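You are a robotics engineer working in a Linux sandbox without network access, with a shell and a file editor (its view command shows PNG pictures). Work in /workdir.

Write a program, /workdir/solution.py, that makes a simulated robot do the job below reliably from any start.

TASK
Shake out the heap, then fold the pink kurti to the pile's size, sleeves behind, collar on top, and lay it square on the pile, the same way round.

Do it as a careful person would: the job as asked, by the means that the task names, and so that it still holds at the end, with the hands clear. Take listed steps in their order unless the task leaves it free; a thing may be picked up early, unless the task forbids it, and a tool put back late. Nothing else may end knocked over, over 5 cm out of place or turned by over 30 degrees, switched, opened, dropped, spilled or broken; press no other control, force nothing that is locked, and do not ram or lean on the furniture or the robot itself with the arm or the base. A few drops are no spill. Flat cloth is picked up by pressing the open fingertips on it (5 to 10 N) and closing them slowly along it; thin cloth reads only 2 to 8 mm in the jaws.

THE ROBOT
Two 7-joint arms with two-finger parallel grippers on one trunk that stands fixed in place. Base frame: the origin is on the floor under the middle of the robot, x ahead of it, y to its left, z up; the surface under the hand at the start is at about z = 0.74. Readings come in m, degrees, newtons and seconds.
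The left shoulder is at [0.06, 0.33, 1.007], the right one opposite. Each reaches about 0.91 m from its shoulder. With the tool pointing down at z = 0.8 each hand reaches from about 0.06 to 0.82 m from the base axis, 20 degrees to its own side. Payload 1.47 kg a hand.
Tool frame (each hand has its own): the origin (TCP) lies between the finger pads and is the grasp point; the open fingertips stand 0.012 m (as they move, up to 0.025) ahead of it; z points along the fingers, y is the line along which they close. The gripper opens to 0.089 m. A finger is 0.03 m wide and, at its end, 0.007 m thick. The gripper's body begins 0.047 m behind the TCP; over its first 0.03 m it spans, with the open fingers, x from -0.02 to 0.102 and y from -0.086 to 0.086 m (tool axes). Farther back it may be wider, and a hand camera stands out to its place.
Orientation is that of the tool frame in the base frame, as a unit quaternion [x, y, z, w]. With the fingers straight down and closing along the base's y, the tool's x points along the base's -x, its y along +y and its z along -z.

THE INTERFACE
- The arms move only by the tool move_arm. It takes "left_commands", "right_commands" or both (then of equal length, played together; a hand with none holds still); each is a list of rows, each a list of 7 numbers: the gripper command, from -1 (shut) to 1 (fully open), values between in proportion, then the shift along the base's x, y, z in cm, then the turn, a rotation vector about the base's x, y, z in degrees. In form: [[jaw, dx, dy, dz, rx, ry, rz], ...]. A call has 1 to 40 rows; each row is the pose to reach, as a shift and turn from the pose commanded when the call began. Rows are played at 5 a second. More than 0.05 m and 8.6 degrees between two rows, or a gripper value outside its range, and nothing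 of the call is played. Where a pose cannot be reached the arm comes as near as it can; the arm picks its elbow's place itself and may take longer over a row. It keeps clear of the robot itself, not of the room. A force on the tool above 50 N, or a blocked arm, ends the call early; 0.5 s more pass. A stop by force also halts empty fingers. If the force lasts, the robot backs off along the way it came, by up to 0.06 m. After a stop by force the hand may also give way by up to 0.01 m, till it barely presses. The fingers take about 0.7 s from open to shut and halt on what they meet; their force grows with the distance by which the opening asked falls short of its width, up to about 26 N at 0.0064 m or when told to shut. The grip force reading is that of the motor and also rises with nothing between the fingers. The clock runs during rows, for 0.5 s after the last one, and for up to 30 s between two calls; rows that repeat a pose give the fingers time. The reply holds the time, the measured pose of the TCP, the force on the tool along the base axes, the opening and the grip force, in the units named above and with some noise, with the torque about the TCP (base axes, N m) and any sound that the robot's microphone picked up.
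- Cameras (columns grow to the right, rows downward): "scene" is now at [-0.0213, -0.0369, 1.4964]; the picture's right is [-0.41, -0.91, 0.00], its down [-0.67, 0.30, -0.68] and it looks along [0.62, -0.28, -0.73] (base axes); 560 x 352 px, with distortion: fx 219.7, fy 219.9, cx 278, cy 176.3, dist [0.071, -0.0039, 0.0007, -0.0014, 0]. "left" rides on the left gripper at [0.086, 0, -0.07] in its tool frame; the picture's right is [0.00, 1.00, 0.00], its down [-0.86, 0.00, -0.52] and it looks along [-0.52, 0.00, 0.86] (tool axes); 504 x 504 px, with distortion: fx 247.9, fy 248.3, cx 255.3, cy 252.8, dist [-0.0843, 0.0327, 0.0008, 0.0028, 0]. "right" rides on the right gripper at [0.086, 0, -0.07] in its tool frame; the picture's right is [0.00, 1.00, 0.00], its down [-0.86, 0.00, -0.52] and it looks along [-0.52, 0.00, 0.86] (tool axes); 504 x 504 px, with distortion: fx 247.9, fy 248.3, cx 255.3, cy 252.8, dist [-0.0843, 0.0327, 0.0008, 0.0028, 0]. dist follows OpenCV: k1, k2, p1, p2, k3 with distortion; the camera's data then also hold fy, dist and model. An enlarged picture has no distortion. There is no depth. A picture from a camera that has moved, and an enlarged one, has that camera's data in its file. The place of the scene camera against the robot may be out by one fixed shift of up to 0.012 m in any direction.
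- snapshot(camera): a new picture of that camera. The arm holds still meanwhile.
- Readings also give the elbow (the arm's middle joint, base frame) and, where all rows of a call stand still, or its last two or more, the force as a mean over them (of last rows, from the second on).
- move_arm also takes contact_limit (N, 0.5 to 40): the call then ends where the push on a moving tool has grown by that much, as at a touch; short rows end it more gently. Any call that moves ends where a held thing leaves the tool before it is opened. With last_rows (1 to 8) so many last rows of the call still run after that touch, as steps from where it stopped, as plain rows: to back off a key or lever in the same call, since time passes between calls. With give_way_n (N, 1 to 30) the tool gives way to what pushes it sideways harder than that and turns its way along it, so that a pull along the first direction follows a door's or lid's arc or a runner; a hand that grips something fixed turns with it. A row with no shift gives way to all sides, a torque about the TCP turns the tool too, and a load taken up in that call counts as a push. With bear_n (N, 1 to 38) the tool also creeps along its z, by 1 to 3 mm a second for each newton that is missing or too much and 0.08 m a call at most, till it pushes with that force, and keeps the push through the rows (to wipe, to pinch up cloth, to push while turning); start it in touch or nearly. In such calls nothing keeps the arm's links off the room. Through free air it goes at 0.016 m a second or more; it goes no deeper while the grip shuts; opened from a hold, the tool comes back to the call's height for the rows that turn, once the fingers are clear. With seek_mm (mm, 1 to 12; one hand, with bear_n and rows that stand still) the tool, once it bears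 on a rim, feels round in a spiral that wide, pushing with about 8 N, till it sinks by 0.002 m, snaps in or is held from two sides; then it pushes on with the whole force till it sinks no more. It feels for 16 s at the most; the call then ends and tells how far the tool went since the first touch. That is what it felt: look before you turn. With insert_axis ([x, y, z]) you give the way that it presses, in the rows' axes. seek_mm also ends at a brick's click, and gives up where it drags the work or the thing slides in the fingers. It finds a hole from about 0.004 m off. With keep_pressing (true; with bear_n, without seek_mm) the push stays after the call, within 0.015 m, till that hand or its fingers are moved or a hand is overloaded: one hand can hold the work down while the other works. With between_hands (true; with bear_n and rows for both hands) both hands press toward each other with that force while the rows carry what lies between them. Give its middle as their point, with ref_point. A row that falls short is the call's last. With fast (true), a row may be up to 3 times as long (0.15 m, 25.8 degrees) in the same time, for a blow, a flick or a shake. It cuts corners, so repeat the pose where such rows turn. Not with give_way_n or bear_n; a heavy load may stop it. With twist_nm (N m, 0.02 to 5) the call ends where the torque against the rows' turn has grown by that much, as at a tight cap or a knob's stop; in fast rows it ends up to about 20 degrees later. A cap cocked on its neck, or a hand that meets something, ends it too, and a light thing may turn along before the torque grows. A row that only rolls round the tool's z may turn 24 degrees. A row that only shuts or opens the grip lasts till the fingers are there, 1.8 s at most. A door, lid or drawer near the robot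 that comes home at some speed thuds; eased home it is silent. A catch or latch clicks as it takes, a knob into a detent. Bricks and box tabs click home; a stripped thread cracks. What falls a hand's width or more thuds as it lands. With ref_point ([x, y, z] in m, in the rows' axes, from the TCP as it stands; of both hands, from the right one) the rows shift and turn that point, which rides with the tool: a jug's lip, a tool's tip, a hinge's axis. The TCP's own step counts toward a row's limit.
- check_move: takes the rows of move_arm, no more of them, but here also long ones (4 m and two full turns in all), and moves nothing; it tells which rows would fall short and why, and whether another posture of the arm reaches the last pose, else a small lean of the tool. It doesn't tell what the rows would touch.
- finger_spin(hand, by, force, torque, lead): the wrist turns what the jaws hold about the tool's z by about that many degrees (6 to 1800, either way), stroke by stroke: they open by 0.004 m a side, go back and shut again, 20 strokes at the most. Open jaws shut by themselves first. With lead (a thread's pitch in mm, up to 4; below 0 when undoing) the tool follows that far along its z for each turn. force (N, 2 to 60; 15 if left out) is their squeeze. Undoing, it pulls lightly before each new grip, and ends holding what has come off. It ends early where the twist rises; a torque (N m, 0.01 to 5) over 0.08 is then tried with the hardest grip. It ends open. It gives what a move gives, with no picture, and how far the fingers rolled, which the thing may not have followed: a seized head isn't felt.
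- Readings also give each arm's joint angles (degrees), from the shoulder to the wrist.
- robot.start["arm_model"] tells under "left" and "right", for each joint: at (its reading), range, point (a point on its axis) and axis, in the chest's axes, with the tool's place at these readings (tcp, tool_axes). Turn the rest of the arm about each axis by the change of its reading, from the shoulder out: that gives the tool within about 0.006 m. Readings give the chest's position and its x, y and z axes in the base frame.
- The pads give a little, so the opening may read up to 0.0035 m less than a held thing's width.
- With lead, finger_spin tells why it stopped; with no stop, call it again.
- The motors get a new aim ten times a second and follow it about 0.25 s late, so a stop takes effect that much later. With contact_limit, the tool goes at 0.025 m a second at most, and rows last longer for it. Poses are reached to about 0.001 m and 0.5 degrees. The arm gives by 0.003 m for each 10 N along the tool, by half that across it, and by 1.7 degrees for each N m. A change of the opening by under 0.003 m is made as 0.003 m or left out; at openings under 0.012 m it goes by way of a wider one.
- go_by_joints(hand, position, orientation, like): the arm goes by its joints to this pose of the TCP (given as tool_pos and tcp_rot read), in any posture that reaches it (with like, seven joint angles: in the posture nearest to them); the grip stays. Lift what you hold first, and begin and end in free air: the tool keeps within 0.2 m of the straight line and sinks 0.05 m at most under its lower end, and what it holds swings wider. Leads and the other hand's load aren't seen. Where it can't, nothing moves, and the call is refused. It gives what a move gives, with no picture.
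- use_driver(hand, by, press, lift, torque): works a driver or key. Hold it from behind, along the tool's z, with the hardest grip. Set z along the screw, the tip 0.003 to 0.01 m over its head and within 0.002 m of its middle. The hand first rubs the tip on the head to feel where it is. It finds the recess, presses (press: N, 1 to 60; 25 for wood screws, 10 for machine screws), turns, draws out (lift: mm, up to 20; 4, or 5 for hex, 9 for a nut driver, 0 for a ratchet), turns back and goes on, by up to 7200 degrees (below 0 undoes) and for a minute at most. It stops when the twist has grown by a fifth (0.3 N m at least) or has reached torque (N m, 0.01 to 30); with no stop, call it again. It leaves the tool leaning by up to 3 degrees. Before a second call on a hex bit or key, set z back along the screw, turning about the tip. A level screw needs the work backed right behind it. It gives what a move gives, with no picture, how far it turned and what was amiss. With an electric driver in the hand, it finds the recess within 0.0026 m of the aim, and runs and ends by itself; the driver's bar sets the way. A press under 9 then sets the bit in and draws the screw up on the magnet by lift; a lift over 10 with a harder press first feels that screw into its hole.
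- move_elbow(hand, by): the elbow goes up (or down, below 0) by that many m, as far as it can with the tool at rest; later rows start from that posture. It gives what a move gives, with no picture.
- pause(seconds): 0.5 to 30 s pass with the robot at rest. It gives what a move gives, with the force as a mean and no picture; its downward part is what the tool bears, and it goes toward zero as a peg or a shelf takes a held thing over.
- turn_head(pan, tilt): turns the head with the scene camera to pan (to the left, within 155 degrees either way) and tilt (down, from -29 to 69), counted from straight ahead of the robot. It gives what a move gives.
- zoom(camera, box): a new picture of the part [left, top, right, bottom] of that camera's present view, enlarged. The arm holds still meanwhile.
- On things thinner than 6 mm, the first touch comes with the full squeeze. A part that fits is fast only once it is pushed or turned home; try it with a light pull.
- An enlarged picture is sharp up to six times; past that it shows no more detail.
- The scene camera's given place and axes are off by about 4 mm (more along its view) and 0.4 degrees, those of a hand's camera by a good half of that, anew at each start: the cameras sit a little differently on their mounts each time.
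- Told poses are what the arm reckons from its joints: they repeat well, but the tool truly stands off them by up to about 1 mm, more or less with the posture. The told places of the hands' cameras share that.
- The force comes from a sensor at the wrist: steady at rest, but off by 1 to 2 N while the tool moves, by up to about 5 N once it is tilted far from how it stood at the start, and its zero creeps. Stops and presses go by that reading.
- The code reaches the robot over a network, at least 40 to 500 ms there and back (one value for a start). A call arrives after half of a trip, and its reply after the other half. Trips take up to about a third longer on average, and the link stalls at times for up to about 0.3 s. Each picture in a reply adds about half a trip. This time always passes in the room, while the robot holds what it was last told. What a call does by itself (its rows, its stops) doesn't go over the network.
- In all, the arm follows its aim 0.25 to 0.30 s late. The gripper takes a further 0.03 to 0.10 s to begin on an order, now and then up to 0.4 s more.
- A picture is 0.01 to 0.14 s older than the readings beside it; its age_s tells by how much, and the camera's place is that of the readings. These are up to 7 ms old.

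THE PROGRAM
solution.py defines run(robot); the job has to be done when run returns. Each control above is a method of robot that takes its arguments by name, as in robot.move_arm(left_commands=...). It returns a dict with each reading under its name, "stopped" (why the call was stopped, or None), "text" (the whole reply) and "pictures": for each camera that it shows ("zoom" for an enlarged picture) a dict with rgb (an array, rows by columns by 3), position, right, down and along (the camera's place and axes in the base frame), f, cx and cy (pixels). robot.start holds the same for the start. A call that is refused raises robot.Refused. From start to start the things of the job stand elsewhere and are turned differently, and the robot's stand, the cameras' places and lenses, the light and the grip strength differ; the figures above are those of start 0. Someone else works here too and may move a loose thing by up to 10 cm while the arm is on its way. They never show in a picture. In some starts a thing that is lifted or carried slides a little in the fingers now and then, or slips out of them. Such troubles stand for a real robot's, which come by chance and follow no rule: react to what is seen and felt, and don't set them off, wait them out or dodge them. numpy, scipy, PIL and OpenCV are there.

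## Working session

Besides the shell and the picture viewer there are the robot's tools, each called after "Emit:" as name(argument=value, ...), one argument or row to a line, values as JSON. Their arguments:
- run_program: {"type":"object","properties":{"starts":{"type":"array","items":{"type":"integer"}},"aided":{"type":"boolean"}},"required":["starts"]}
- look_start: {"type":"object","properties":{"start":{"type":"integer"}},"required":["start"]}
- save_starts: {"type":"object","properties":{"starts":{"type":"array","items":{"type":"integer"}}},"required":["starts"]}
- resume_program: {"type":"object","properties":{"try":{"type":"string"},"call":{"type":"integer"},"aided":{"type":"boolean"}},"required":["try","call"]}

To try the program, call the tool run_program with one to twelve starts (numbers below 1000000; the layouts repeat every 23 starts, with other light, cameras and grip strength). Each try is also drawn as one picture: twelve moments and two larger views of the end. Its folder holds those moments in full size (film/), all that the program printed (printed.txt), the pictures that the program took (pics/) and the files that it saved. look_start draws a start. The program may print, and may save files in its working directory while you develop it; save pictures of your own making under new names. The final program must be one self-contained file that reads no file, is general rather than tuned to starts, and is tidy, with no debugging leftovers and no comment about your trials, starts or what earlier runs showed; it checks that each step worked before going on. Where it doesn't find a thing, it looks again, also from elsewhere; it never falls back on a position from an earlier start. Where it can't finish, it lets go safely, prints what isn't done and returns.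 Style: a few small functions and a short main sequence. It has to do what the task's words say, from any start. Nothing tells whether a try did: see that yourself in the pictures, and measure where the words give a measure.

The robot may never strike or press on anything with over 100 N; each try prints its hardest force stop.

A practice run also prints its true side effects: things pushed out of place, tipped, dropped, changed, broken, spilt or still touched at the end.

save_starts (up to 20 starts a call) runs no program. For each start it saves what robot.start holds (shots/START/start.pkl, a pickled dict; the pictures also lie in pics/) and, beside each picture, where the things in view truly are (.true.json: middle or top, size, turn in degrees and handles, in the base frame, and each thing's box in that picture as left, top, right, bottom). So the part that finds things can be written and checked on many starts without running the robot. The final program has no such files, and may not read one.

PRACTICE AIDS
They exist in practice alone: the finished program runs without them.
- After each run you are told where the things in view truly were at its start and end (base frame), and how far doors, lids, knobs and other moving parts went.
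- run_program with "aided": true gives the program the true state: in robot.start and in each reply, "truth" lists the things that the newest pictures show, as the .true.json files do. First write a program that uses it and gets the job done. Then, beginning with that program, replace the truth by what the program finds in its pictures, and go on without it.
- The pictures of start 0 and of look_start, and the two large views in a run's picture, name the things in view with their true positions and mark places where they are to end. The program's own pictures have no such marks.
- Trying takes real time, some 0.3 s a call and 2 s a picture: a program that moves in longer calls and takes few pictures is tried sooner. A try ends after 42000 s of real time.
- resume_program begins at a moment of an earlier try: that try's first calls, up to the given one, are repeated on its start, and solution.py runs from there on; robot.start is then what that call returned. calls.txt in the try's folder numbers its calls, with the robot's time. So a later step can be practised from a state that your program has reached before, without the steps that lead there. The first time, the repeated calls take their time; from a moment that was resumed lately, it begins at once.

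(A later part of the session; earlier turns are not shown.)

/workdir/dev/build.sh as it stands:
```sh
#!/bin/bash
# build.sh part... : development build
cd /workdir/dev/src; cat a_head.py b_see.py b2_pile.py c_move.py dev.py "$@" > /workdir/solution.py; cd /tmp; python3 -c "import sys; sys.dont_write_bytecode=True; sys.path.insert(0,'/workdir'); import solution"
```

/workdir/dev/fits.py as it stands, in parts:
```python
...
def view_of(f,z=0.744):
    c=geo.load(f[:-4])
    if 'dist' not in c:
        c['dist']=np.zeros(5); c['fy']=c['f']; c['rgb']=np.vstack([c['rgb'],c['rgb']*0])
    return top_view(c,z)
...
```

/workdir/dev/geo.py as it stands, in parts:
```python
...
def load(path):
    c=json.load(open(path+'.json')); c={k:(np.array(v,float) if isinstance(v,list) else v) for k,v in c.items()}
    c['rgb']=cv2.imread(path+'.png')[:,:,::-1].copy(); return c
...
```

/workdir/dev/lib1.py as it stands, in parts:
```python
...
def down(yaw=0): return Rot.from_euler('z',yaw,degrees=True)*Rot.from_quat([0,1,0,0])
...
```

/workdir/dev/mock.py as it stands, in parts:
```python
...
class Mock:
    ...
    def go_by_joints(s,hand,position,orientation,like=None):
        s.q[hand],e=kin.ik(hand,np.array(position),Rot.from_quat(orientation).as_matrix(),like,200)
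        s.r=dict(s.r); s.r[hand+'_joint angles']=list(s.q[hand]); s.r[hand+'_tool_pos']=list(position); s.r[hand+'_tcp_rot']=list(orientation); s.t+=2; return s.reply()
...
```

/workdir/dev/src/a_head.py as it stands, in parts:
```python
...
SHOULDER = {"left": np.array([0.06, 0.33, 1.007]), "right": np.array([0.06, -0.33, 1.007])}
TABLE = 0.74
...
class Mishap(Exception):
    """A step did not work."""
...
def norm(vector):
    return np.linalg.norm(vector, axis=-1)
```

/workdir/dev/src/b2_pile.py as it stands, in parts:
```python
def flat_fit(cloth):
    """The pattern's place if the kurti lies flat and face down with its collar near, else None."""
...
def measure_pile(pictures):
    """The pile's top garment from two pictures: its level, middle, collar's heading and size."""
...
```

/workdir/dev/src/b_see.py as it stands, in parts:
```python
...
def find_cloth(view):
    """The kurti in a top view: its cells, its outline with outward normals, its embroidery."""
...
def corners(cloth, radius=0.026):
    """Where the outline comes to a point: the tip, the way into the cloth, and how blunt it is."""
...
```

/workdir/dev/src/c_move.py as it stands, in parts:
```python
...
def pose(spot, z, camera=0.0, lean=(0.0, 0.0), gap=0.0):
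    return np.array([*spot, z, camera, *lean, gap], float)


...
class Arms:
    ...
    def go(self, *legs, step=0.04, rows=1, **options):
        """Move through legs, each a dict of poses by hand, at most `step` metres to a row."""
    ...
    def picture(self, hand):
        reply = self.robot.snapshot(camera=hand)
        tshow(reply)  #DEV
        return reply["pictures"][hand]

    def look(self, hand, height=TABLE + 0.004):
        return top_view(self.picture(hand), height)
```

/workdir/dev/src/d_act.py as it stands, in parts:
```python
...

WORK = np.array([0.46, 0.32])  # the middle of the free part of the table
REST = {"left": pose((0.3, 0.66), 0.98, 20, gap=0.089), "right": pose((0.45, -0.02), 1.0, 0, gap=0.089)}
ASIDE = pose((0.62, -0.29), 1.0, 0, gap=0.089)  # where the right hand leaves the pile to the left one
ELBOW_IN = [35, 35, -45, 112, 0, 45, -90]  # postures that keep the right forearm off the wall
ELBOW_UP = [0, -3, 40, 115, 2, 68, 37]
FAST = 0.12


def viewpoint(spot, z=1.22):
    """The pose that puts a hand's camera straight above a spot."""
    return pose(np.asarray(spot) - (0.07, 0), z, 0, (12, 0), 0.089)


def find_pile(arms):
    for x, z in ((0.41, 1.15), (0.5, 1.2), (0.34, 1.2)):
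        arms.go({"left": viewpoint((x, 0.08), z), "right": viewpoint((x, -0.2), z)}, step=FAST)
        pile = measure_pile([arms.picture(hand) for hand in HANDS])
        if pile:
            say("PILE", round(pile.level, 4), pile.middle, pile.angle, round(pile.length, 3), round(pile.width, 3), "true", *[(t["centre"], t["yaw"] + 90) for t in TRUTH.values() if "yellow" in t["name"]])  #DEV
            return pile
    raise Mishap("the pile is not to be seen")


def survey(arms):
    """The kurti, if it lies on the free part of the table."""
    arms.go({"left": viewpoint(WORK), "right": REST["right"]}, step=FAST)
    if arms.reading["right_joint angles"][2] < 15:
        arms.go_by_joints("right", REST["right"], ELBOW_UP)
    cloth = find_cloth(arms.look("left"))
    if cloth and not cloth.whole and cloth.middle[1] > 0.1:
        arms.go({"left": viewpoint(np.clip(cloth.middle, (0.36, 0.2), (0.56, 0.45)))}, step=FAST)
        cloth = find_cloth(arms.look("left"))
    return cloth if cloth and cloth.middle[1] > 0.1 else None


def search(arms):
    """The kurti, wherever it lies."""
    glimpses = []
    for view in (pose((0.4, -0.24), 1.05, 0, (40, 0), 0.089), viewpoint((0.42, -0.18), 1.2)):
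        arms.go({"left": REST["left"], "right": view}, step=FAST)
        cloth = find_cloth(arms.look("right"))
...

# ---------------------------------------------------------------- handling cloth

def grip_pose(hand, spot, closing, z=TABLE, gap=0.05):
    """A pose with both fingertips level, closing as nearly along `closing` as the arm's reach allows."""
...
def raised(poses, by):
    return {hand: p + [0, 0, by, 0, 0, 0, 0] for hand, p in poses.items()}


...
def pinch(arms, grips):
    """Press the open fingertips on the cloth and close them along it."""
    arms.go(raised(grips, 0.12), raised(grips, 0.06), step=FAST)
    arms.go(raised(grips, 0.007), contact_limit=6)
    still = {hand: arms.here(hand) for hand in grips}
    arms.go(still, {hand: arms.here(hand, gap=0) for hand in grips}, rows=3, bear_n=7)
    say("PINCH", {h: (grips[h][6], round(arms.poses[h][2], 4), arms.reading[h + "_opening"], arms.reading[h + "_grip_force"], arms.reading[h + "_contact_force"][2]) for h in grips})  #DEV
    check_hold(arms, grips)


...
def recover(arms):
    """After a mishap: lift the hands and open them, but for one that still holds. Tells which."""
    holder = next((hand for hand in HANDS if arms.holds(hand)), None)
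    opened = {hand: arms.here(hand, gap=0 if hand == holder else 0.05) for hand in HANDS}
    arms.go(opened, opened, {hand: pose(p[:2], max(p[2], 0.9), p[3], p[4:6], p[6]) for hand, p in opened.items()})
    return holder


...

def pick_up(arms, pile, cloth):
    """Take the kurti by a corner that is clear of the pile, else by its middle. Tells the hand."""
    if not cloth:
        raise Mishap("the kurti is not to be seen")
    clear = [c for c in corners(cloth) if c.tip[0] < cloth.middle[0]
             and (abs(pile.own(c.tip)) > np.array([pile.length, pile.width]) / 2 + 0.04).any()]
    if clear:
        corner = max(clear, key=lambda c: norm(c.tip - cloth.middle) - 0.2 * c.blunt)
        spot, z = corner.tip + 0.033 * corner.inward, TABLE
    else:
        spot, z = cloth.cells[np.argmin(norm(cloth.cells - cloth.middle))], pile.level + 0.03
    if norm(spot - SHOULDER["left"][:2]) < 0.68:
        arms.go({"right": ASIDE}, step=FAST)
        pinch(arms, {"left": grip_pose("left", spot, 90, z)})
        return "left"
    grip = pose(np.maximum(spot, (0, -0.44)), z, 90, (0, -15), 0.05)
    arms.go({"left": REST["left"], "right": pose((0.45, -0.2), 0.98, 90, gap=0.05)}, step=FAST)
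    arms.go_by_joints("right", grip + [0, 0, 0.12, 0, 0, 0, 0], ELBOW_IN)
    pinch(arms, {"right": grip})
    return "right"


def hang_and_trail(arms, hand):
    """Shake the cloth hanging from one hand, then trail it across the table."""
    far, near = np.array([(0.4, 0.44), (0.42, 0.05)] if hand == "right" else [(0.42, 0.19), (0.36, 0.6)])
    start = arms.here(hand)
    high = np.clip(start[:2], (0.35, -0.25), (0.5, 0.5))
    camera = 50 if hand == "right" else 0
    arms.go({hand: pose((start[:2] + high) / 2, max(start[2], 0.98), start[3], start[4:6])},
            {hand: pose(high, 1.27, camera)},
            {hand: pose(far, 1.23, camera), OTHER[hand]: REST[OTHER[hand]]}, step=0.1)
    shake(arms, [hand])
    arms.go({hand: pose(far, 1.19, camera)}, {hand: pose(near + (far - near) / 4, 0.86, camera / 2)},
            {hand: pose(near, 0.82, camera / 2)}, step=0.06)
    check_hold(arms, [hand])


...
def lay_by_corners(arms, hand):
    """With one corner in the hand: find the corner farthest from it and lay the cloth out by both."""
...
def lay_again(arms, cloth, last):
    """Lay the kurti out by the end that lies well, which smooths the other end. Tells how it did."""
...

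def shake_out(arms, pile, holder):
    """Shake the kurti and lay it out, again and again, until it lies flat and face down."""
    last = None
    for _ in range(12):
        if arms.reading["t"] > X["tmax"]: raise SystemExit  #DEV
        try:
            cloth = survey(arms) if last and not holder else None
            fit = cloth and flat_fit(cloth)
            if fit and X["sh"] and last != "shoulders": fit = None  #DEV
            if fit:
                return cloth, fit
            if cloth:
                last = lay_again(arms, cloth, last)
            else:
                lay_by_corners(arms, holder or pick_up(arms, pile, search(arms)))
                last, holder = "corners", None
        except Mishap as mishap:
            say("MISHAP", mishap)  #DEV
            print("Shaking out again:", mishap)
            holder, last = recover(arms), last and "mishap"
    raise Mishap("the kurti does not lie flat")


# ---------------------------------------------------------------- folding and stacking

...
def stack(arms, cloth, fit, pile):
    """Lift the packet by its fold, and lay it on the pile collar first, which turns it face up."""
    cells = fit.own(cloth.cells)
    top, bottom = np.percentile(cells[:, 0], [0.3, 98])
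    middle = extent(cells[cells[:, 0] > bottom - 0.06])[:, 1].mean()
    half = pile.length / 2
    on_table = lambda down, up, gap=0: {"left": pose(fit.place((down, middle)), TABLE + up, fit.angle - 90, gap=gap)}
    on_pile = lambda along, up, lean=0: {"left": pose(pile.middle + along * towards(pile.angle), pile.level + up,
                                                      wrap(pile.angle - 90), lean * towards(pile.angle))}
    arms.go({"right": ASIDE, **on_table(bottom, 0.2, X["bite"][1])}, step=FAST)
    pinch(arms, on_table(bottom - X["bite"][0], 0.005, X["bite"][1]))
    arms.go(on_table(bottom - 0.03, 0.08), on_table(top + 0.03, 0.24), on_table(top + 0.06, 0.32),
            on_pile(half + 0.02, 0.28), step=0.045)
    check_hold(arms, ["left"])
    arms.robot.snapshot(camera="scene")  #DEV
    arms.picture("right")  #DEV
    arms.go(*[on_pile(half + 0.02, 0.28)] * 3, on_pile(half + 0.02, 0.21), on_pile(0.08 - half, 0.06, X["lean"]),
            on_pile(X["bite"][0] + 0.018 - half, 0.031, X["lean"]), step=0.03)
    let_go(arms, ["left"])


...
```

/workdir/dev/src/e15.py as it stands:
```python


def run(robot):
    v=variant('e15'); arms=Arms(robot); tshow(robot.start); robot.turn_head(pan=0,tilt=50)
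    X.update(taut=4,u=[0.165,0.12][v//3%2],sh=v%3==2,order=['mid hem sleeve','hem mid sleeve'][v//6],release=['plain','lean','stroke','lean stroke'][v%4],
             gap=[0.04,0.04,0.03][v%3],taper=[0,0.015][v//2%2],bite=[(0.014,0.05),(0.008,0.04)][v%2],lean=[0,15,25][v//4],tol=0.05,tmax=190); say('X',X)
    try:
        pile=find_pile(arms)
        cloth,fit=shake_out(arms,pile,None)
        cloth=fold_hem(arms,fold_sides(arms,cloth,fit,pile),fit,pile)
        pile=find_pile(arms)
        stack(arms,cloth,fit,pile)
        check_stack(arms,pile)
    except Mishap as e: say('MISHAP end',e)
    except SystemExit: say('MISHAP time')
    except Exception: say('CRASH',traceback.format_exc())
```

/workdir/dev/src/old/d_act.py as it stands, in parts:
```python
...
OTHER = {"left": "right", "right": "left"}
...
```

```bash
cd /workdir; tail -12 runs/014_start15/log.txt | cut -c1-260; tail -7 runs/014_start36/log.txt | cut -c1-260; python3 dev/mock.py 7 >/dev/null; grep -A1 -E '^\[' /tmp/mock/log.txt | grep -v '^--' | paste - - | grep ' l \[' | sed -E 's/real=.*stop=None//; s/err.* q / /' | cut -c1-190 | tail -22; cat dev/kin.py; python3 -c "
import pickle; s=pickle.load(open('shots/0/start.pkl','rb')); print([j['range'] for j in s['arm_model']['left']['joints']] if 'joints' in s['arm_model']['left'] else s['arm_model']['left'])"
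```

```text
[pinch<finish] t=232.8 real=3775 rows=1  stop=None
    l [  0.417   0.335   0.819 -12.989   0.      0.      0.05 ] err [-2 -1 -4] F [-0.5, -0.2, 0.0] w 0.0496 0.1 q [9, -9, -10, 150, -3, 39, -12] el [0.07 0.34 1.3 ]
[pinch<finish] t=233.9 real=3780 rows=2  stop=None
    l [  0.417   0.335   0.753 -12.989   0.      0.      0.05 ] err [-1  0 -2] F [-0.4, 0.6, 2.6] w 0.05 0.2 q [9, 2, -10, 152, 1, 25, -15] el [0.13 0.33 1.3 ]
[pinch<finish] t=241.2 real=3858 rows=6 bear stop=None
    l [  0.417   0.335   0.753 -12.989   0.      0.      0.   ] err [ 0 -1 -4] F [-0.5, 0.0, 7.0] w 0.0075 3.8 q [9, 3, -10, 152, 1, 25, -15] el [0.13 0.33 1.3 ]
PINCH {'left': (0.05, 0.7485, 0.0075, 3.8, 7.0)}
HOLD {'left': (0.0075, 3.8)}
[finish] t=245.5 real=3892 rows=21  stop=None
    l [ 0.57  -0.073  1.042 10.     6.281 -4.955  0.   ] err [-82 134   0] F [-3.9, 12.0, 1.3] w 0.0031 25.0 q [11, 4, 22, 96, -1, 80, 36] el [0.13 0.3  1.3 ]
   !! left hand out of reach, approached as far as the arm can: row 18 (row 18: the arm would meet the other arm; short by 0.033 m and 1.0 degrees)
MISHAP an arm fell short
    l [0.42  0.334 0.753 0.057 0.    0.    0.   ] err [ 1  0 -5] F [0.5, 0.1, 7.3] w 0.0103 26.0 q [0, 3, -1, 152, -1, 25, 0] el [0.13 0.33 1.3 ]
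PINCH {'left': (0.05, 0.7479, 0.0103, 26.0, 7.3)}
HOLD {'left': (0.0103, 26.0)}
[finish] t=204.7 real=3651 rows=21  stop=None
    l [ 0.577 -0.071  1.042  8.     7.901 -6.13   0.   ] err [-86 131   0] F [-3.1, 11.1, 1.7] w 0.0103 24.5 q [7, 5, 26, 95, -1, 80, 38] el [0.13 0.3  1.29]
   !! left hand out of reach, approached as far as the arm can: row 18 (row 18: the arm would meet the other arm; short by 0.04 m and 1.0 degrees)
MISHAP an arm fell short
[pinch<fold_over<fold_sides] t=173.7 	    l [ 0.382  0.546  0.747 -5.993  0.     0.     0.04 ]  [138, -8, -172, 146, -2, 26, -38] el [0.15 0.27 1.29]
[pinch<fold_over<fold_sides] t=175.7 	    l [ 0.382  0.546  0.747 -5.993  0.     0.     0.   ]  [138, -8, -172, 146, -2, 26, -38] el [0.15 0.27 1.29]
[fold_over<fold_sides] t=177.9 	    l [ 0.368  0.413  0.866 -5.993  1.566 14.918  0.   ]  [150, 29, -155, 158, -4, 46, -11] el [0.15 0.27 1.29]
[fold_over<fold_sides] t=180.1 	    l [ 0.354  0.281  0.754 -5.993  3.132 29.836  0.   ]  [112, 9, -84, 155, -30, 40, 48] el [0.15 0.27 1.29]
[let_go<fold_over<fold_sides] t=182.3 	    l [ 0.35   0.241  0.834 -5.993  3.132 29.836  0.03 ]  [105, -23, -66, 146, -47, 74, 64] el [0.15 0.27 1.29]
[survey<fold_over<fold_sides] t=183.9 	    l [ 0.39   0.32   1.22   0.    12.     0.     0.089]  [86, -51, -34, 100, -40, 113, 42] el [0.15 0.27 1.29]
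[pinch<fold_over<fold_hem] t=186.0 	    l [ 0.646  0.289  0.8   84.007  0.     0.     0.04 ]  [140, -49, -122, 95, -46, 63, 115] el [0.15 0.27 1.29]
[pinch<fold_over<fold_hem] t=187.2 	    l [ 0.646  0.289  0.747 84.007  0.     0.     0.04 ]  [142, -53, -126, 96, -50, 58, 117] el [0.15 0.27 1.29]
[pinch<fold_over<fold_hem] t=189.2 	    l [ 0.646  0.289  0.747 84.007  0.     0.     0.   ]  [142, -53, -126, 96, -50, 58, 117] el [0.15 0.27 1.29]
[fold_over<fold_hem] t=191.8 	    l [ 0.467  0.308  0.91  84.007  0.     0.     0.   ]  [78, -29, -68, 131, -30, 64, 111] el [0.15 0.27 1.29]
[fold_over<fold_hem] t=194.4 	    l [ 0.287  0.327  0.758 84.007 -2.     0.03   0.   ]  [50, -41, -65, 171, -55, 47, 122] el [0.15 0.27 1.29]
[let_go<fold_over<fold_hem] t=196.4 	    l [ 0.287  0.327  0.838 84.007 -2.     0.03   0.03 ]  [46, -58, -48, 167, -42, 69, 119] el [0.15 0.27 1.29]
[survey<fold_over<fold_hem] t=198.0 	    l [ 0.39   0.32   1.22   0.    12.     0.     0.089]  [84, -50, -34, 101, -38, 111, 41] el [0.15 0.27 1.29]
[find_pile] t=199.7 	    l [ 0.34   0.08   1.15   0.    12.     0.     0.089]  [94, -31, -31, 110, -26, 92, 64] el [0.15 0.27 1.29]
[stack] t=202.1 	    l [  0.461   0.308   0.94  -95.993   0.      0.      0.04 ]  [99, -68, -66, 125, -58, 96, -46] el [0.15 0.27 1.29]
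[pinch<stack] t=203.3 	    l [  0.453   0.309   0.805 -95.993   0.      0.      0.04 ]  [97, -74, -83, 137, -74, 84, -42] el [0.15 0.27 1.29]
[pinch<stack] t=204.5 	    l [  0.453   0.309   0.752 -95.993   0.      0.      0.04 ]  [98, -76, -91, 138, -81, 79, -41] el [0.15 0.27 1.29]
[pinch<stack] t=206.5 	    l [  0.453   0.309   0.752 -95.993   0.      0.      0.   ]  [98, -76, -91, 138, -81, 79, -41] el [0.15 0.27 1.29]
[stack] t=211.3 	    l [  0.543  -0.033   1.062 -61.      1.599  -1.201   0.   ]  [175, -43, -107, 61, -42, 98, -4] el [0.15 0.27 1.29]
[stack] t=215.8 	    l [  0.348  -0.141   0.813 -61.     13.119   7.272   0.   ]  [175, -71, -92, 103, -83, 95, 46] el [0.15 0.27 1.29]
[let_go<stack] t=217.8 	    l [  0.348  -0.141   0.893 -61.     13.119   7.272   0.05 ]  [175, -61, -89, 99, -72, 96, 42] el [0.15 0.27 1.29]
[check_stack] t=219.2 	    l [ 0.355 -0.098  1.12   0.    12.     0.     0.089]  [173, -37, -80, 84, -49, 100, 85] el [0.15 0.27 1.29]
import numpy as np, pickle
from scipy.spatial.transform import Rotation as Rot
from scipy.optimize import least_squares
M=pickle.load(open('/workdir/shots/0/start.pkl','rb'))['arm_model']
CH=np.array([0,0,1.007])
def rod(a,t):
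    K=np.array([[0,-a[2],a[1]],[a[2],0,-a[0]],[-a[1],a[0],0]]); return np.eye(3)+np.sin(t)*K+(1-np.cos(t))*K@K
def fk(h,q,full=False):
    m=M[h]; R=np.eye(3); t=np.zeros(3); pts=[];axs=[]
    for i in range(7):
        a=np.array(m['axis'][i]);a=a/np.linalg.norm(a); p=np.array(m['point'][i])
        pts.append(R@p+t+CH); axs.append(R@a)
        r=rod(a,np.radians(q[i]-m['at'][i])); t=t+R@(p-r@p); R=R@r
    P=R@np.array(m['tcp'])+t+CH; T=R@np.array(m['tool_axes']).T
    return (P,T,np.array(pts),np.array(axs)) if full else (P,T)
def ik(h,P,T,q0,iters=60):
    q=np.array(q0,float); rg=np.array(M[h]['range'])
    for _ in range(iters):
        p,R,pts,axs=fk(h,q,True)
        e=np.r_[P-p,0.3*Rot.from_matrix(T@R.T).as_rotvec()]
        if np.linalg.norm(e)<5e-4: break
        J=np.vstack([np.cross(axs,p-pts).T,0.3*axs.T])
        dq=np.degrees(J.T@np.linalg.solve(J@J.T+1e-3*np.eye(6),e))
        dq*=min(1,15/np.abs(dq).max())
        q=np.clip(q+dq,rg[:,0],rg[:,1])
    return q,np.linalg.norm(e)
def down(yaw=0): return Rot.from_euler('z',yaw,degrees=True)*Rot.from_quat([0,1,0,0])
if __name__=='__main__':
    print(fk('right',[-131.5,-50.5,63.3,39.0,79.2,134.9,84.9])[0])
    for z in (0.755,0.9,1.05,1.2,1.35,1.45):
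        out=[]
        for tilt in (0,15,30,45,60,90):
            q=[0,0,0,60,0,60,0]; best=0
            for r in np.arange(0.35,1.0,0.01):
                T=(Rot.from_euler('y',-tilt,degrees=True)*down(0)).as_matrix()
                q2,e=ik('right',np.array([0.06+r,-0.33,z]),T,q)
                if e<2e-3: best=r;q=q2
            out.append(round(best,2))
        print(z,out)
    for h in ('left','right'):
        print(h,fk(h,[0,0,0,60,0,60,0],True))
{'at': [31.46, 10.26, 10.08, 88.9, -1.75, 81.08, -138.18], 'range': [[-175.0, 175.0], [-116.0, 118.0], [-175.0, 175.0], [-3.0, 181.0], [-175.0, 175.0], [-95.0, 178.0], [-175.0, 175.0]], 'point': [[0.06, 0.33, 0.0], [0.06, 0.33, 0.0], [0.1045, 0.3028, 0.2883], [0.1431, 0.2684, 0.2791], [0.4065, 0.0373, 0.3021], [0.4065, 0.0373, 0.3021], [0.4631, -0.0132, 0.2049]], 'axis': [[0.0, 0.0, -1.0], [0.5219, 0.853, 0.0], [-0.1519, 0.0929, -0.984], [0.6607, 0.75, -0.0312], [-0.7379, 0.6565, 0.1564], [0.6646, 0.7472, -0.0009], [0.0017, -0.0003, 1.0]], 'slides': [False, False, False, False, False, False, False], 'tcp': [0.4629, -0.0131, 0.0551], 'tool_axes': [[-1.0, -0.0029, 0.0017], [-0.0029, 1.0, 0.0003], [-0.0017, 0.0003, -1.0]]}
```

```bash
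cd /workdir; python3 - <<'E'
import sys; sys.path.insert(0,'dev'); import kin,numpy as np
np.set_printoptions(precision=3,suppress=True)
for q in ([0,-25,0,60,0,95,0],[0,-25,0,50,0,90,0],[0,-30,0,55,0,80,0],[0,-20,0,50,0,80,0],[0,-30,0,60,0,90,0]):
    P,T,pts,_=kin.fk('right',q,True); print(q,'tcp',P,'fingers',T[:,2],'cam',T[:,0],'elbow',pts[3],'wrist',pts[5])
    q0=np.array([5,5,35,105,-3,71,41]); way=[kin.fk('right',q0+s*(q-q0),True) for s in np.linspace(0,1,21)]
    a,b=way[0][0],way[-1][0]; d=(b-a)/np.linalg.norm(b-a)
    print('   dev',max(np.linalg.norm(np.cross(w[0]-a,d)) for w in way),'maxx',max(w[0][0] for w in way),'min y',min(min(w[2][3][1],w[2][5][1]) for w in way))
E
grep -B2 -A2 'go_by_joints<survey' runs/014_start2/log.txt | cut -c1-200 | head -12; for s in 0 5 9 14 20; do python3 -c "
import pickle; s=pickle.load(open('shots/$s/start.pkl','rb')); print(s['left_tool_pos'],s['right_tool_pos'],s['right_joint angles'])"; done
```

```text
[0, -25, 0, 60, 0, 95, 0] tcp [ 0.355 -0.33   1.519] fingers [ 0.766 -0.    -0.643] cam [ 0.643 -0.     0.766] elbow [-0.016 -0.33   1.295] wrist [ 0.117 -0.33   1.62 ]
   dev 0.10769025551363226 maxx 0.5122421957680925 min y -0.33000614941196604
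[0, -25, 0, 50, 0, 90, 0] tcp [ 0.314 -0.33   1.602] fingers [ 0.906 -0.    -0.423] cam [0.423 0.    0.906] elbow [-0.016 -0.33   1.295] wrist [ 0.058 -0.33   1.638]
   dev 0.13550092348941112 maxx 0.5215039205045022 min y -0.33000614941196604
[0, -30, 0, 55, 0, 80, 0] tcp [ 0.292 -0.33   1.639] fingers [ 0.966 -0.    -0.259] cam [0.259 0.    0.966] elbow [-0.041 -0.33   1.287] wrist [ 0.034 -0.33   1.63 ]
   dev 0.14608182624993346 maxx 0.5234156013959634 min y -0.3300067768214262
[0, -20, 0, 50, 0, 80, 0] tcp [ 0.371 -0.33   1.622] fingers [ 0.94  -0.    -0.342] cam [0.342 0.    0.94 ] elbow [ 0.009 -0.33   1.3  ] wrist [ 0.113 -0.33   1.636]
   dev 0.13308273224966036 maxx 0.542735943323049 min y -0.33000550732231115
[0, -30, 0, 60, 0, 90, 0] tcp [ 0.315 -0.33   1.565] fingers [ 0.866 -0.    -0.5  ] cam [0.5   0.    0.866] elbow [-0.041 -0.33   1.287] wrist [ 0.063 -0.33   1.622]
   dev 0.12291038456124294 maxx 0.5111147018665855 min y -0.3300067768214262
    l [ 0.39   0.32   1.22   0.    12.     0.     0.089] err [-1  0 -4] F [0.0, -0.2, 0.2] w 0.0888 0.1 q [-11, -32, 8, 105, 5, 94, -3] el [-0.05  0.3   1.28]
    r [ 0.45  -0.02   1.     0.     0.     0.     0.089] err [ 0  0 -1] F [0.1, 0.2, 0.2] w 0.0888 0.1 q [69, 5, -32, 105, 2, 71, 36] el [ 0.11 -0.28  1.29]
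[go_by_joints<survey] t=55.1 real=1350 rows=0  stop=None
    l [ 0.389  0.32   1.216  0.    12.174  0.23   0.089] err [0 0 0] F [-0.2, 0.0, 0.4] w 0.0888 0.0 q [-11, -32, 8, 105, 5, 94, -3] el [-0.05  0.3   1.28]
    r [ 0.45  -0.019  0.999  0.229  0.     0.     0.089] err [0 0 0] F [-0.2, -0.1, 0.1] w 0.0888 0.0 q [10, 5, 29, 105, -2, 71, 40] el [ 0.12 -0.29  1.3 ]
[0.4628, -0.0131, 1.0621] [0.2947, -0.3567, 1.1065] [-66.2, -59.1, 28.5, 129.3, 25.0, 104.9, 136.2]
[0.4601, -0.0521, 0.9823] [0.3719, -0.3834, 1.0725] [-58.2, -40.6, 33.3, 127.6, 20.9, 88.0, 147.6]
[0.3876, -0.0566, 1.0767] [0.3783, -0.3768, 1.0623] [-57.0, -39.9, 34.4, 128.7, 21.2, 86.1, 149.0]
[0.3908, -0.0164, 1.1042] [0.4124, -0.4111, 1.092] [-70.4, -33.3, 41.5, 117.4, 21.4, 88.9, 145.6]
[0.3859, -0.0686, 1.0564] [0.2851, -0.3641, 1.1089] [-65.2, -58.9, 26.5, 129.8, 23.3, 105.0, 135.5]
```

```bash
cd /workdir/dev/src; python3 - <<'E'
s=open('d_act.py').read()
a=s.index('WORK = '); b=s.index('# ---------------------------------------------------------------- handling cloth')
s=s[:a]+'''WORK = np.array([0.46, 0.32])  # the middle of the free part of the table
REST = {"left": pose((0.3, 0.66), 0.98, 20, gap=0.089), "right": pose((0.45, -0.02), 1.0, 0, gap=0.089)}
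ELBOW_UP = {"left": [0, -32, 0, 105, 0, 94, 0], "right": [0, -3, 40, 115, 2, 68, 37]}
ELBOW_IN = [35, 35, -45, 112, 0, 45, -90]  # keeps the right forearm off the wall
FAST = 0.12


def viewpoint(spot, z=1.22):
    """The pose that puts a hand's camera straight above a spot."""
    return pose(np.asarray(spot) - (0.07, 0), z, 0, (12, 0), 0.089)


def settle(arms, hand, p):
    """Bring a free hand to a pose, with the elbow up."""
    if arms.poses[hand][2] < 1.4:
        arms.go({hand: p}, step=FAST)
    if abs(np.subtract(arms.reading[hand + "_joint angles"], ELBOW_UP[hand])[:3]).max() > 25:
        arms.go_by_joints(hand, p, ELBOW_UP[hand])


def raise_right_arm(arms):
    """Leave the whole table to the left arm."""
    settle(arms, "right", REST["right"])
    arms.go_by_joints("right", pose((0.364, -0.33), 1.51, 0, (50, 0), 0.089), [0, -25, 0, 60, 0, 95, 0])


def survey(arms):
    """The kurti, if it lies on the free part of the table."""
    settle(arms, "left", viewpoint(WORK))
    cloth = find_cloth(arms.look("left"))
    if cloth and not cloth.whole and cloth.middle[1] > 0.1:
        arms.go({"left": viewpoint(np.clip(cloth.middle, (0.36, 0.2), (0.56, 0.45)))}, step=FAST)
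        cloth = find_cloth(arms.look("left"))
    return cloth if cloth and cloth.middle[1] > 0.1 else None


def search(arms):
    """The kurti, wherever it lies."""
    glimpses = []
    for view in (pose((0.4, -0.24), 1.05, 0, (40, 0), 0.089), viewpoint((0.44, -0.14), 1.2)):
        arms.go({"left": REST["left"], "right": view}, step=FAST)
        cloth = find_cloth(arms.look("right"))
        if cloth and cloth.whole and cloth.middle[1] < 0.1:
            return cloth
        glimpses.append(cloth)
    settle(arms, "right", REST["right"])
    glimpses = [cloth for cloth in glimpses + [survey(arms)] if cloth]
    if not glimpses:
        raise Mishap("the kurti is not to be seen")
    return max(glimpses, key=lambda cloth: len(cloth.cells))


def find_pile(arms):
    for x, z in ((0.41, 1.15), (0.5, 1.2), (0.34, 1.2)):
        pictures = []
        for y in (0.06, -0.18):
            arms.go({"left": viewpoint((x, y), z)}, step=FAST)
            pictures.append(arms.picture("left"))
        pile = measure_pile(pictures)
        if pile:
            say("PILE", round(pile.level, 4), pile.middle, pile.angle, round(pile.length, 3), round(pile.width, 3), "true", *[(t["centre"], t["yaw"] + 90) for t in TRUTH.values() if "yellow" in t["name"]])  #DEV
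            return pile
    raise Mishap("the pile is not to be seen")


'''+s[b:]
s=s.replace('''    arms.go(raised(grips, 0.12), raised(grips, 0.06), step=FAST)''','''    arms.go(raised(grips, 0.12), raised(grips, 0.08), step=FAST)''')
a=s.index('def pick_up('); b=s.index('def hang_and_trail')
s=s[:a]+'''def pick_up(arms, cloth, depth):
    """Take the kurti by the near corner that sticks out most, `depth` from its tip. Tells the hand."""
    corner = max(corners(cloth), key=lambda c: (c.tip[0] < cloth.middle[0], norm(c.tip - cloth.middle) - 0.2 * c.blunt))
    spot = corner.tip + depth * corner.inward
    if norm(spot - SHOULDER["left"][:2]) < 0.68:
        raise_right_arm(arms)
        pinch(arms, {"left": grip_pose("left", spot, 90)})
        return "left"
    grip = pose(np.maximum(spot, (0, -0.44)), TABLE, 90, (0, -15), 0.05)
    arms.go({"left": REST["left"], "right": pose((0.45, -0.2), 0.98, 90, gap=0.05)}, step=FAST)
    arms.go_by_joints("right", grip + [0, 0, 0.12, 0, 0, 0, 0], ELBOW_IN)
    pinch(arms, {"right": grip})
    return "right"


'''+s[b:]
s=s.replace('''            {hand: pose(high, 1.27, camera)},
            {hand: pose(far, 1.23, camera), OTHER[hand]: REST[OTHER[hand]]}, step=0.1)
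''','''            {hand: pose(high, 1.27, camera)}, step=0.1)
    if hand == "right":
        arms.go({"left": REST["left"], "right": pose(far, 1.23, camera)}, step=0.1)
    else:
        arms.go({"left": pose(far, 1.23, camera)}, step=0.1)
        settle(arms, "right", REST["right"])
''')
s=s.replace('''    arms.go({"right": ASIDE}, step=FAST)
    pinch(arms, {"left": grip_pose("left", corner.tip''','''    raise_right_arm(arms)
    pinch(arms, {"left": grip_pose("left", corner.tip''')
a=s.index('def shake_out('); b=s.index('# ---------------------------------------------------------------- folding')
s=s[:a]+'''def shake_out(arms, holder):
    """Shake the kurti and lay it out, again and again, until it lies flat and face down."""
    last = None
    for attempt in range(12):
        if arms.reading["t"] > X["tmax"]: raise SystemExit  #DEV
        try:
            cloth = None
            if last and not holder:
                settle(arms, "right", REST["right"])
                cloth = survey(arms)
            fit = cloth and flat_fit(cloth)
            if fit and X["sh"] and last != "shoulders": fit = None  #DEV
            if fit:
                return cloth, fit
            if cloth:
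                last = lay_again(arms, cloth, last)
            else:
                lay_by_corners(arms, holder or pick_up(arms, search(arms), 0.033 + 0.005 * (attempt % 4)))
                last, holder = "corners", None
        except Mishap as mishap:
            say("MISHAP", mishap)  #DEV
            print("Shaking out again:", mishap)
            holder, last = recover(arms), last and "mishap"
    raise Mishap("the kurti does not lie flat")


'''+s[b:]
s=s.replace('''arms.go({"right": ASIDE, **on_table(bottom, 0.2, X["bite"][1])}, step=FAST)\n''','''settle(arms, "left", viewpoint(WORK))\n''').replace('''    arms.picture("right")  #DEV\n''','')
open('d_act.py','w').write(s)
s=open('e15.py').read()
s=s.replace('''        pile=find_pile(arms)
        cloth,fit=shake_out(arms,pile,None)
''','''        cloth,fit=shake_out(arms,None)
        raise_right_arm(arms)
        pile=find_pile(arms)
        settle(arms,'left',viewpoint(WORK))
''')
open('e15.py','w').write(s)
E
cd /workdir; dev/build.sh d_act.py e15.py; python3 dev/mock.py 0 2 7 11 2>&1 | grep -v -E '^(FLAT|FIT|PILE)' | awk '{k=$1" "$2" "$NF} k!=p{print} {p=k}' | cut -c1-220;  grep -A1 -E '^\[' /tmp/mock/log.txt | grep -v '^--' | paste - - | grep ' l \[' | sed -E 's/real=.*stop=None//; s/err.* q / /' | cut -c1-150 | tail -16
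python3 - <<'E'
import sys,glob; sys.path.insert(0,'/workdir/dev')
from fits import *
say=lambda *a:print(*a,end=' ')
np.set_printoptions(precision=2,suppress=True)
exec(open('/workdir/dev/src/b2_pile.py').read())
for f in '2/pics/057 10/pics/053 13/pics/054 18/pics/056 36/pics/054 38/pics/054 6/pics/086 15/pics/066 29/pics/066 10/pics/041 18/pics/043'.split():
    print(f,end=' '); print(bool(flat_fit(find_cloth(view_of(f'runs/014_start{f}_left.png')))))
E
```

```text
NOTE shape [0.428 0.191] fill 1.01
MISHAP end the kurti is not face up on the pile
NOTE shape [0.428 0.191] fill 1.01
MISHAP end the kurti is not face up on the pile
NOTE shape [0.428 0.191] fill 1.01
MISHAP end the kurti is not face up on the pile
NOTE shape [0.428 0.191] fill 1.01
MISHAP end the kurti is not face up on the pile
variant 0 t 243
WALL [ 0.42 -0.22  1.03] [-0.04 -0.35  1.29] [ 0.29 -0.24  1.24] [ 15. -31.   4. 140.  -4.  55. -33.] pick_up
variant 2 t 268
variant 7 t 248
variant 11 t 275
[pinch<fold_over<fold_hem] t=239.1 	    l [ 0.646  0.289  0.747 84.007  0.     0.     0.   ]  [5, 37, -1, 99, 1, 44, 87] el [0.14 0.27 1.29]
[fold_over<fold_hem] t=241.7 	    l [ 0.467  0.308  0.91  84.007  0.     0.     0.   ]  [5, -10, -2, 133, 0, 57, 87] el [0.14 0.27 1.29]
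[fold_over<fold_hem] t=244.3 	    l [ 0.287  0.327  0.758 84.007 -2.     0.03   0.   ]  [3, -24, -3, 175, -3, 30, 87] el [0.14 0.27 1.29]
[let_go<fold_over<fold_hem] t=246.3 	    l [ 0.287  0.327  0.838 84.007 -2.     0.03   0.03 ]  [3, -42, -3, 170, -2, 54, 87] el [0.14 0.27 1.29]
[settle<survey<fold_over<fold_hem] t=247.9 	    l [ 0.39   0.32   1.22   0.    12.     0.     0.089]  [30, -33, -15, 104, -12, 96, 13] el [0.14 0.27 1
[go_by_joints<settle<survey<fold_over<fold_hem] t=249.9 	    l [ 0.39   0.32   1.22   0.    12.    -0.     0.089]  [0, -31, 1, 104, 0, 94, 1] el [0.14
[find_pile] t=251.6 	    l [ 0.34   0.06   1.15   0.    12.     0.     0.089]  [5, -28, 32, 109, 8, 85, 35] el [0.14 0.27 1.29]
[find_pile] t=253.3 	    l [ 0.34  -0.18   1.15   0.    13.925 -3.506  0.089]  [25, 26, 62, 65, -37, 95, 78] el [0.14 0.27 1.29]
[settle<stack] t=255.4 	    l [ 0.39   0.32   1.22   0.    12.     0.     0.089]  [-13, -31, 9, 104, 6, 95, -4] el [0.14 0.27 1.29]
[pinch<stack] t=257.4 	    l [  0.453   0.309   0.825 -95.993   0.      0.      0.04 ]  [7, -4, -3, 142, 0, 41, -93] el [0.14 0.27 1.29]
[pinch<stack] t=258.6 	    l [  0.453   0.309   0.752 -95.993   0.      0.      0.04 ]  [7, 8, -3, 145, 1, 28, -94] el [0.14 0.27 1.29]
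[pinch<stack] t=260.6 	    l [  0.453   0.309   0.752 -95.993   0.      0.      0.   ]  [7, 8, -3, 145, 1, 28, -94] el [0.14 0.27 1.29]
[stack] t=266.0 	    l [   0.532   -0.162    1.062 -100.      11.074  -11.548    0.   ]  [28, 32, 29, 62, -17, 73, -46] el [0.14 0.27 1.29]
[stack] t=271.4 	    l [   0.312   -0.124    0.813 -100.      24.62    -4.341    0.   ]  [44, 15, 23, 128, -50, 35, 7] el [0.14 0.27 1.29]
[let_go<stack] t=273.4 	    l [   0.312   -0.124    0.893 -100.      24.62    -4.341    0.05 ]  [42, 5, 27, 126, -36, 42, -6] el [0.14 0.27 1.29]
[check_stack] t=275.2 	    l [ 0.329 -0.139  1.12   0.    12.     0.     0.089]  [44, 10, 25, 81, -15, 86, 68] el [0.14 0.27 1.29]
2/pics/057 FLAT -2 [0.88 0.62 0.97 0.96] body 0.992 out -0.222 0.210 st 0 True
10/pics/053 FLAT -5 [0.89 0.95 0.95 0.96] body 1.000 out -0.230 0.233 st 0 True
13/pics/054 FLAT -10 [0.91 0.79 0.92 0.95] body 0.998 out -0.219 0.204 st 0 True
18/pics/056 FLAT -3 [0.92 0.92 0.96 0.95] body 1.000 out -0.211 0.216 st 0 True
36/pics/054 FLAT 0 [0.89 0.71 0.84 0.77] body 0.990 out -0.207 0.213 st 0 True
38/pics/054 FLAT -7 [0.91 0.93 0.94 0.94] body 1.000 out -0.219 0.208 st 0 True
6/pics/086 FLAT -12 [0.44 0.29 0.91 0.84] body 0.973 out -0.217 0.214 st 0 False
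15/pics/066 FLAT -13 [0.38 0.42 0.83 0.93] body 0.977 out -0.213 0.208 st 0 False
29/pics/066 FLAT 5 [0.9  0.78 0.41 0.19] body 0.842 out -0.162 0.242 st 0 False
10/pics/041 FLAT -7 [0.86 0.93 0.48 0.  ] body 0.700 out -0.236 0.234 st 0 False
18/pics/043 FLAT -8 [0.81 0.79 0.48 0.  ] body 0.693 out -0.234 0.222 st 0 False
```

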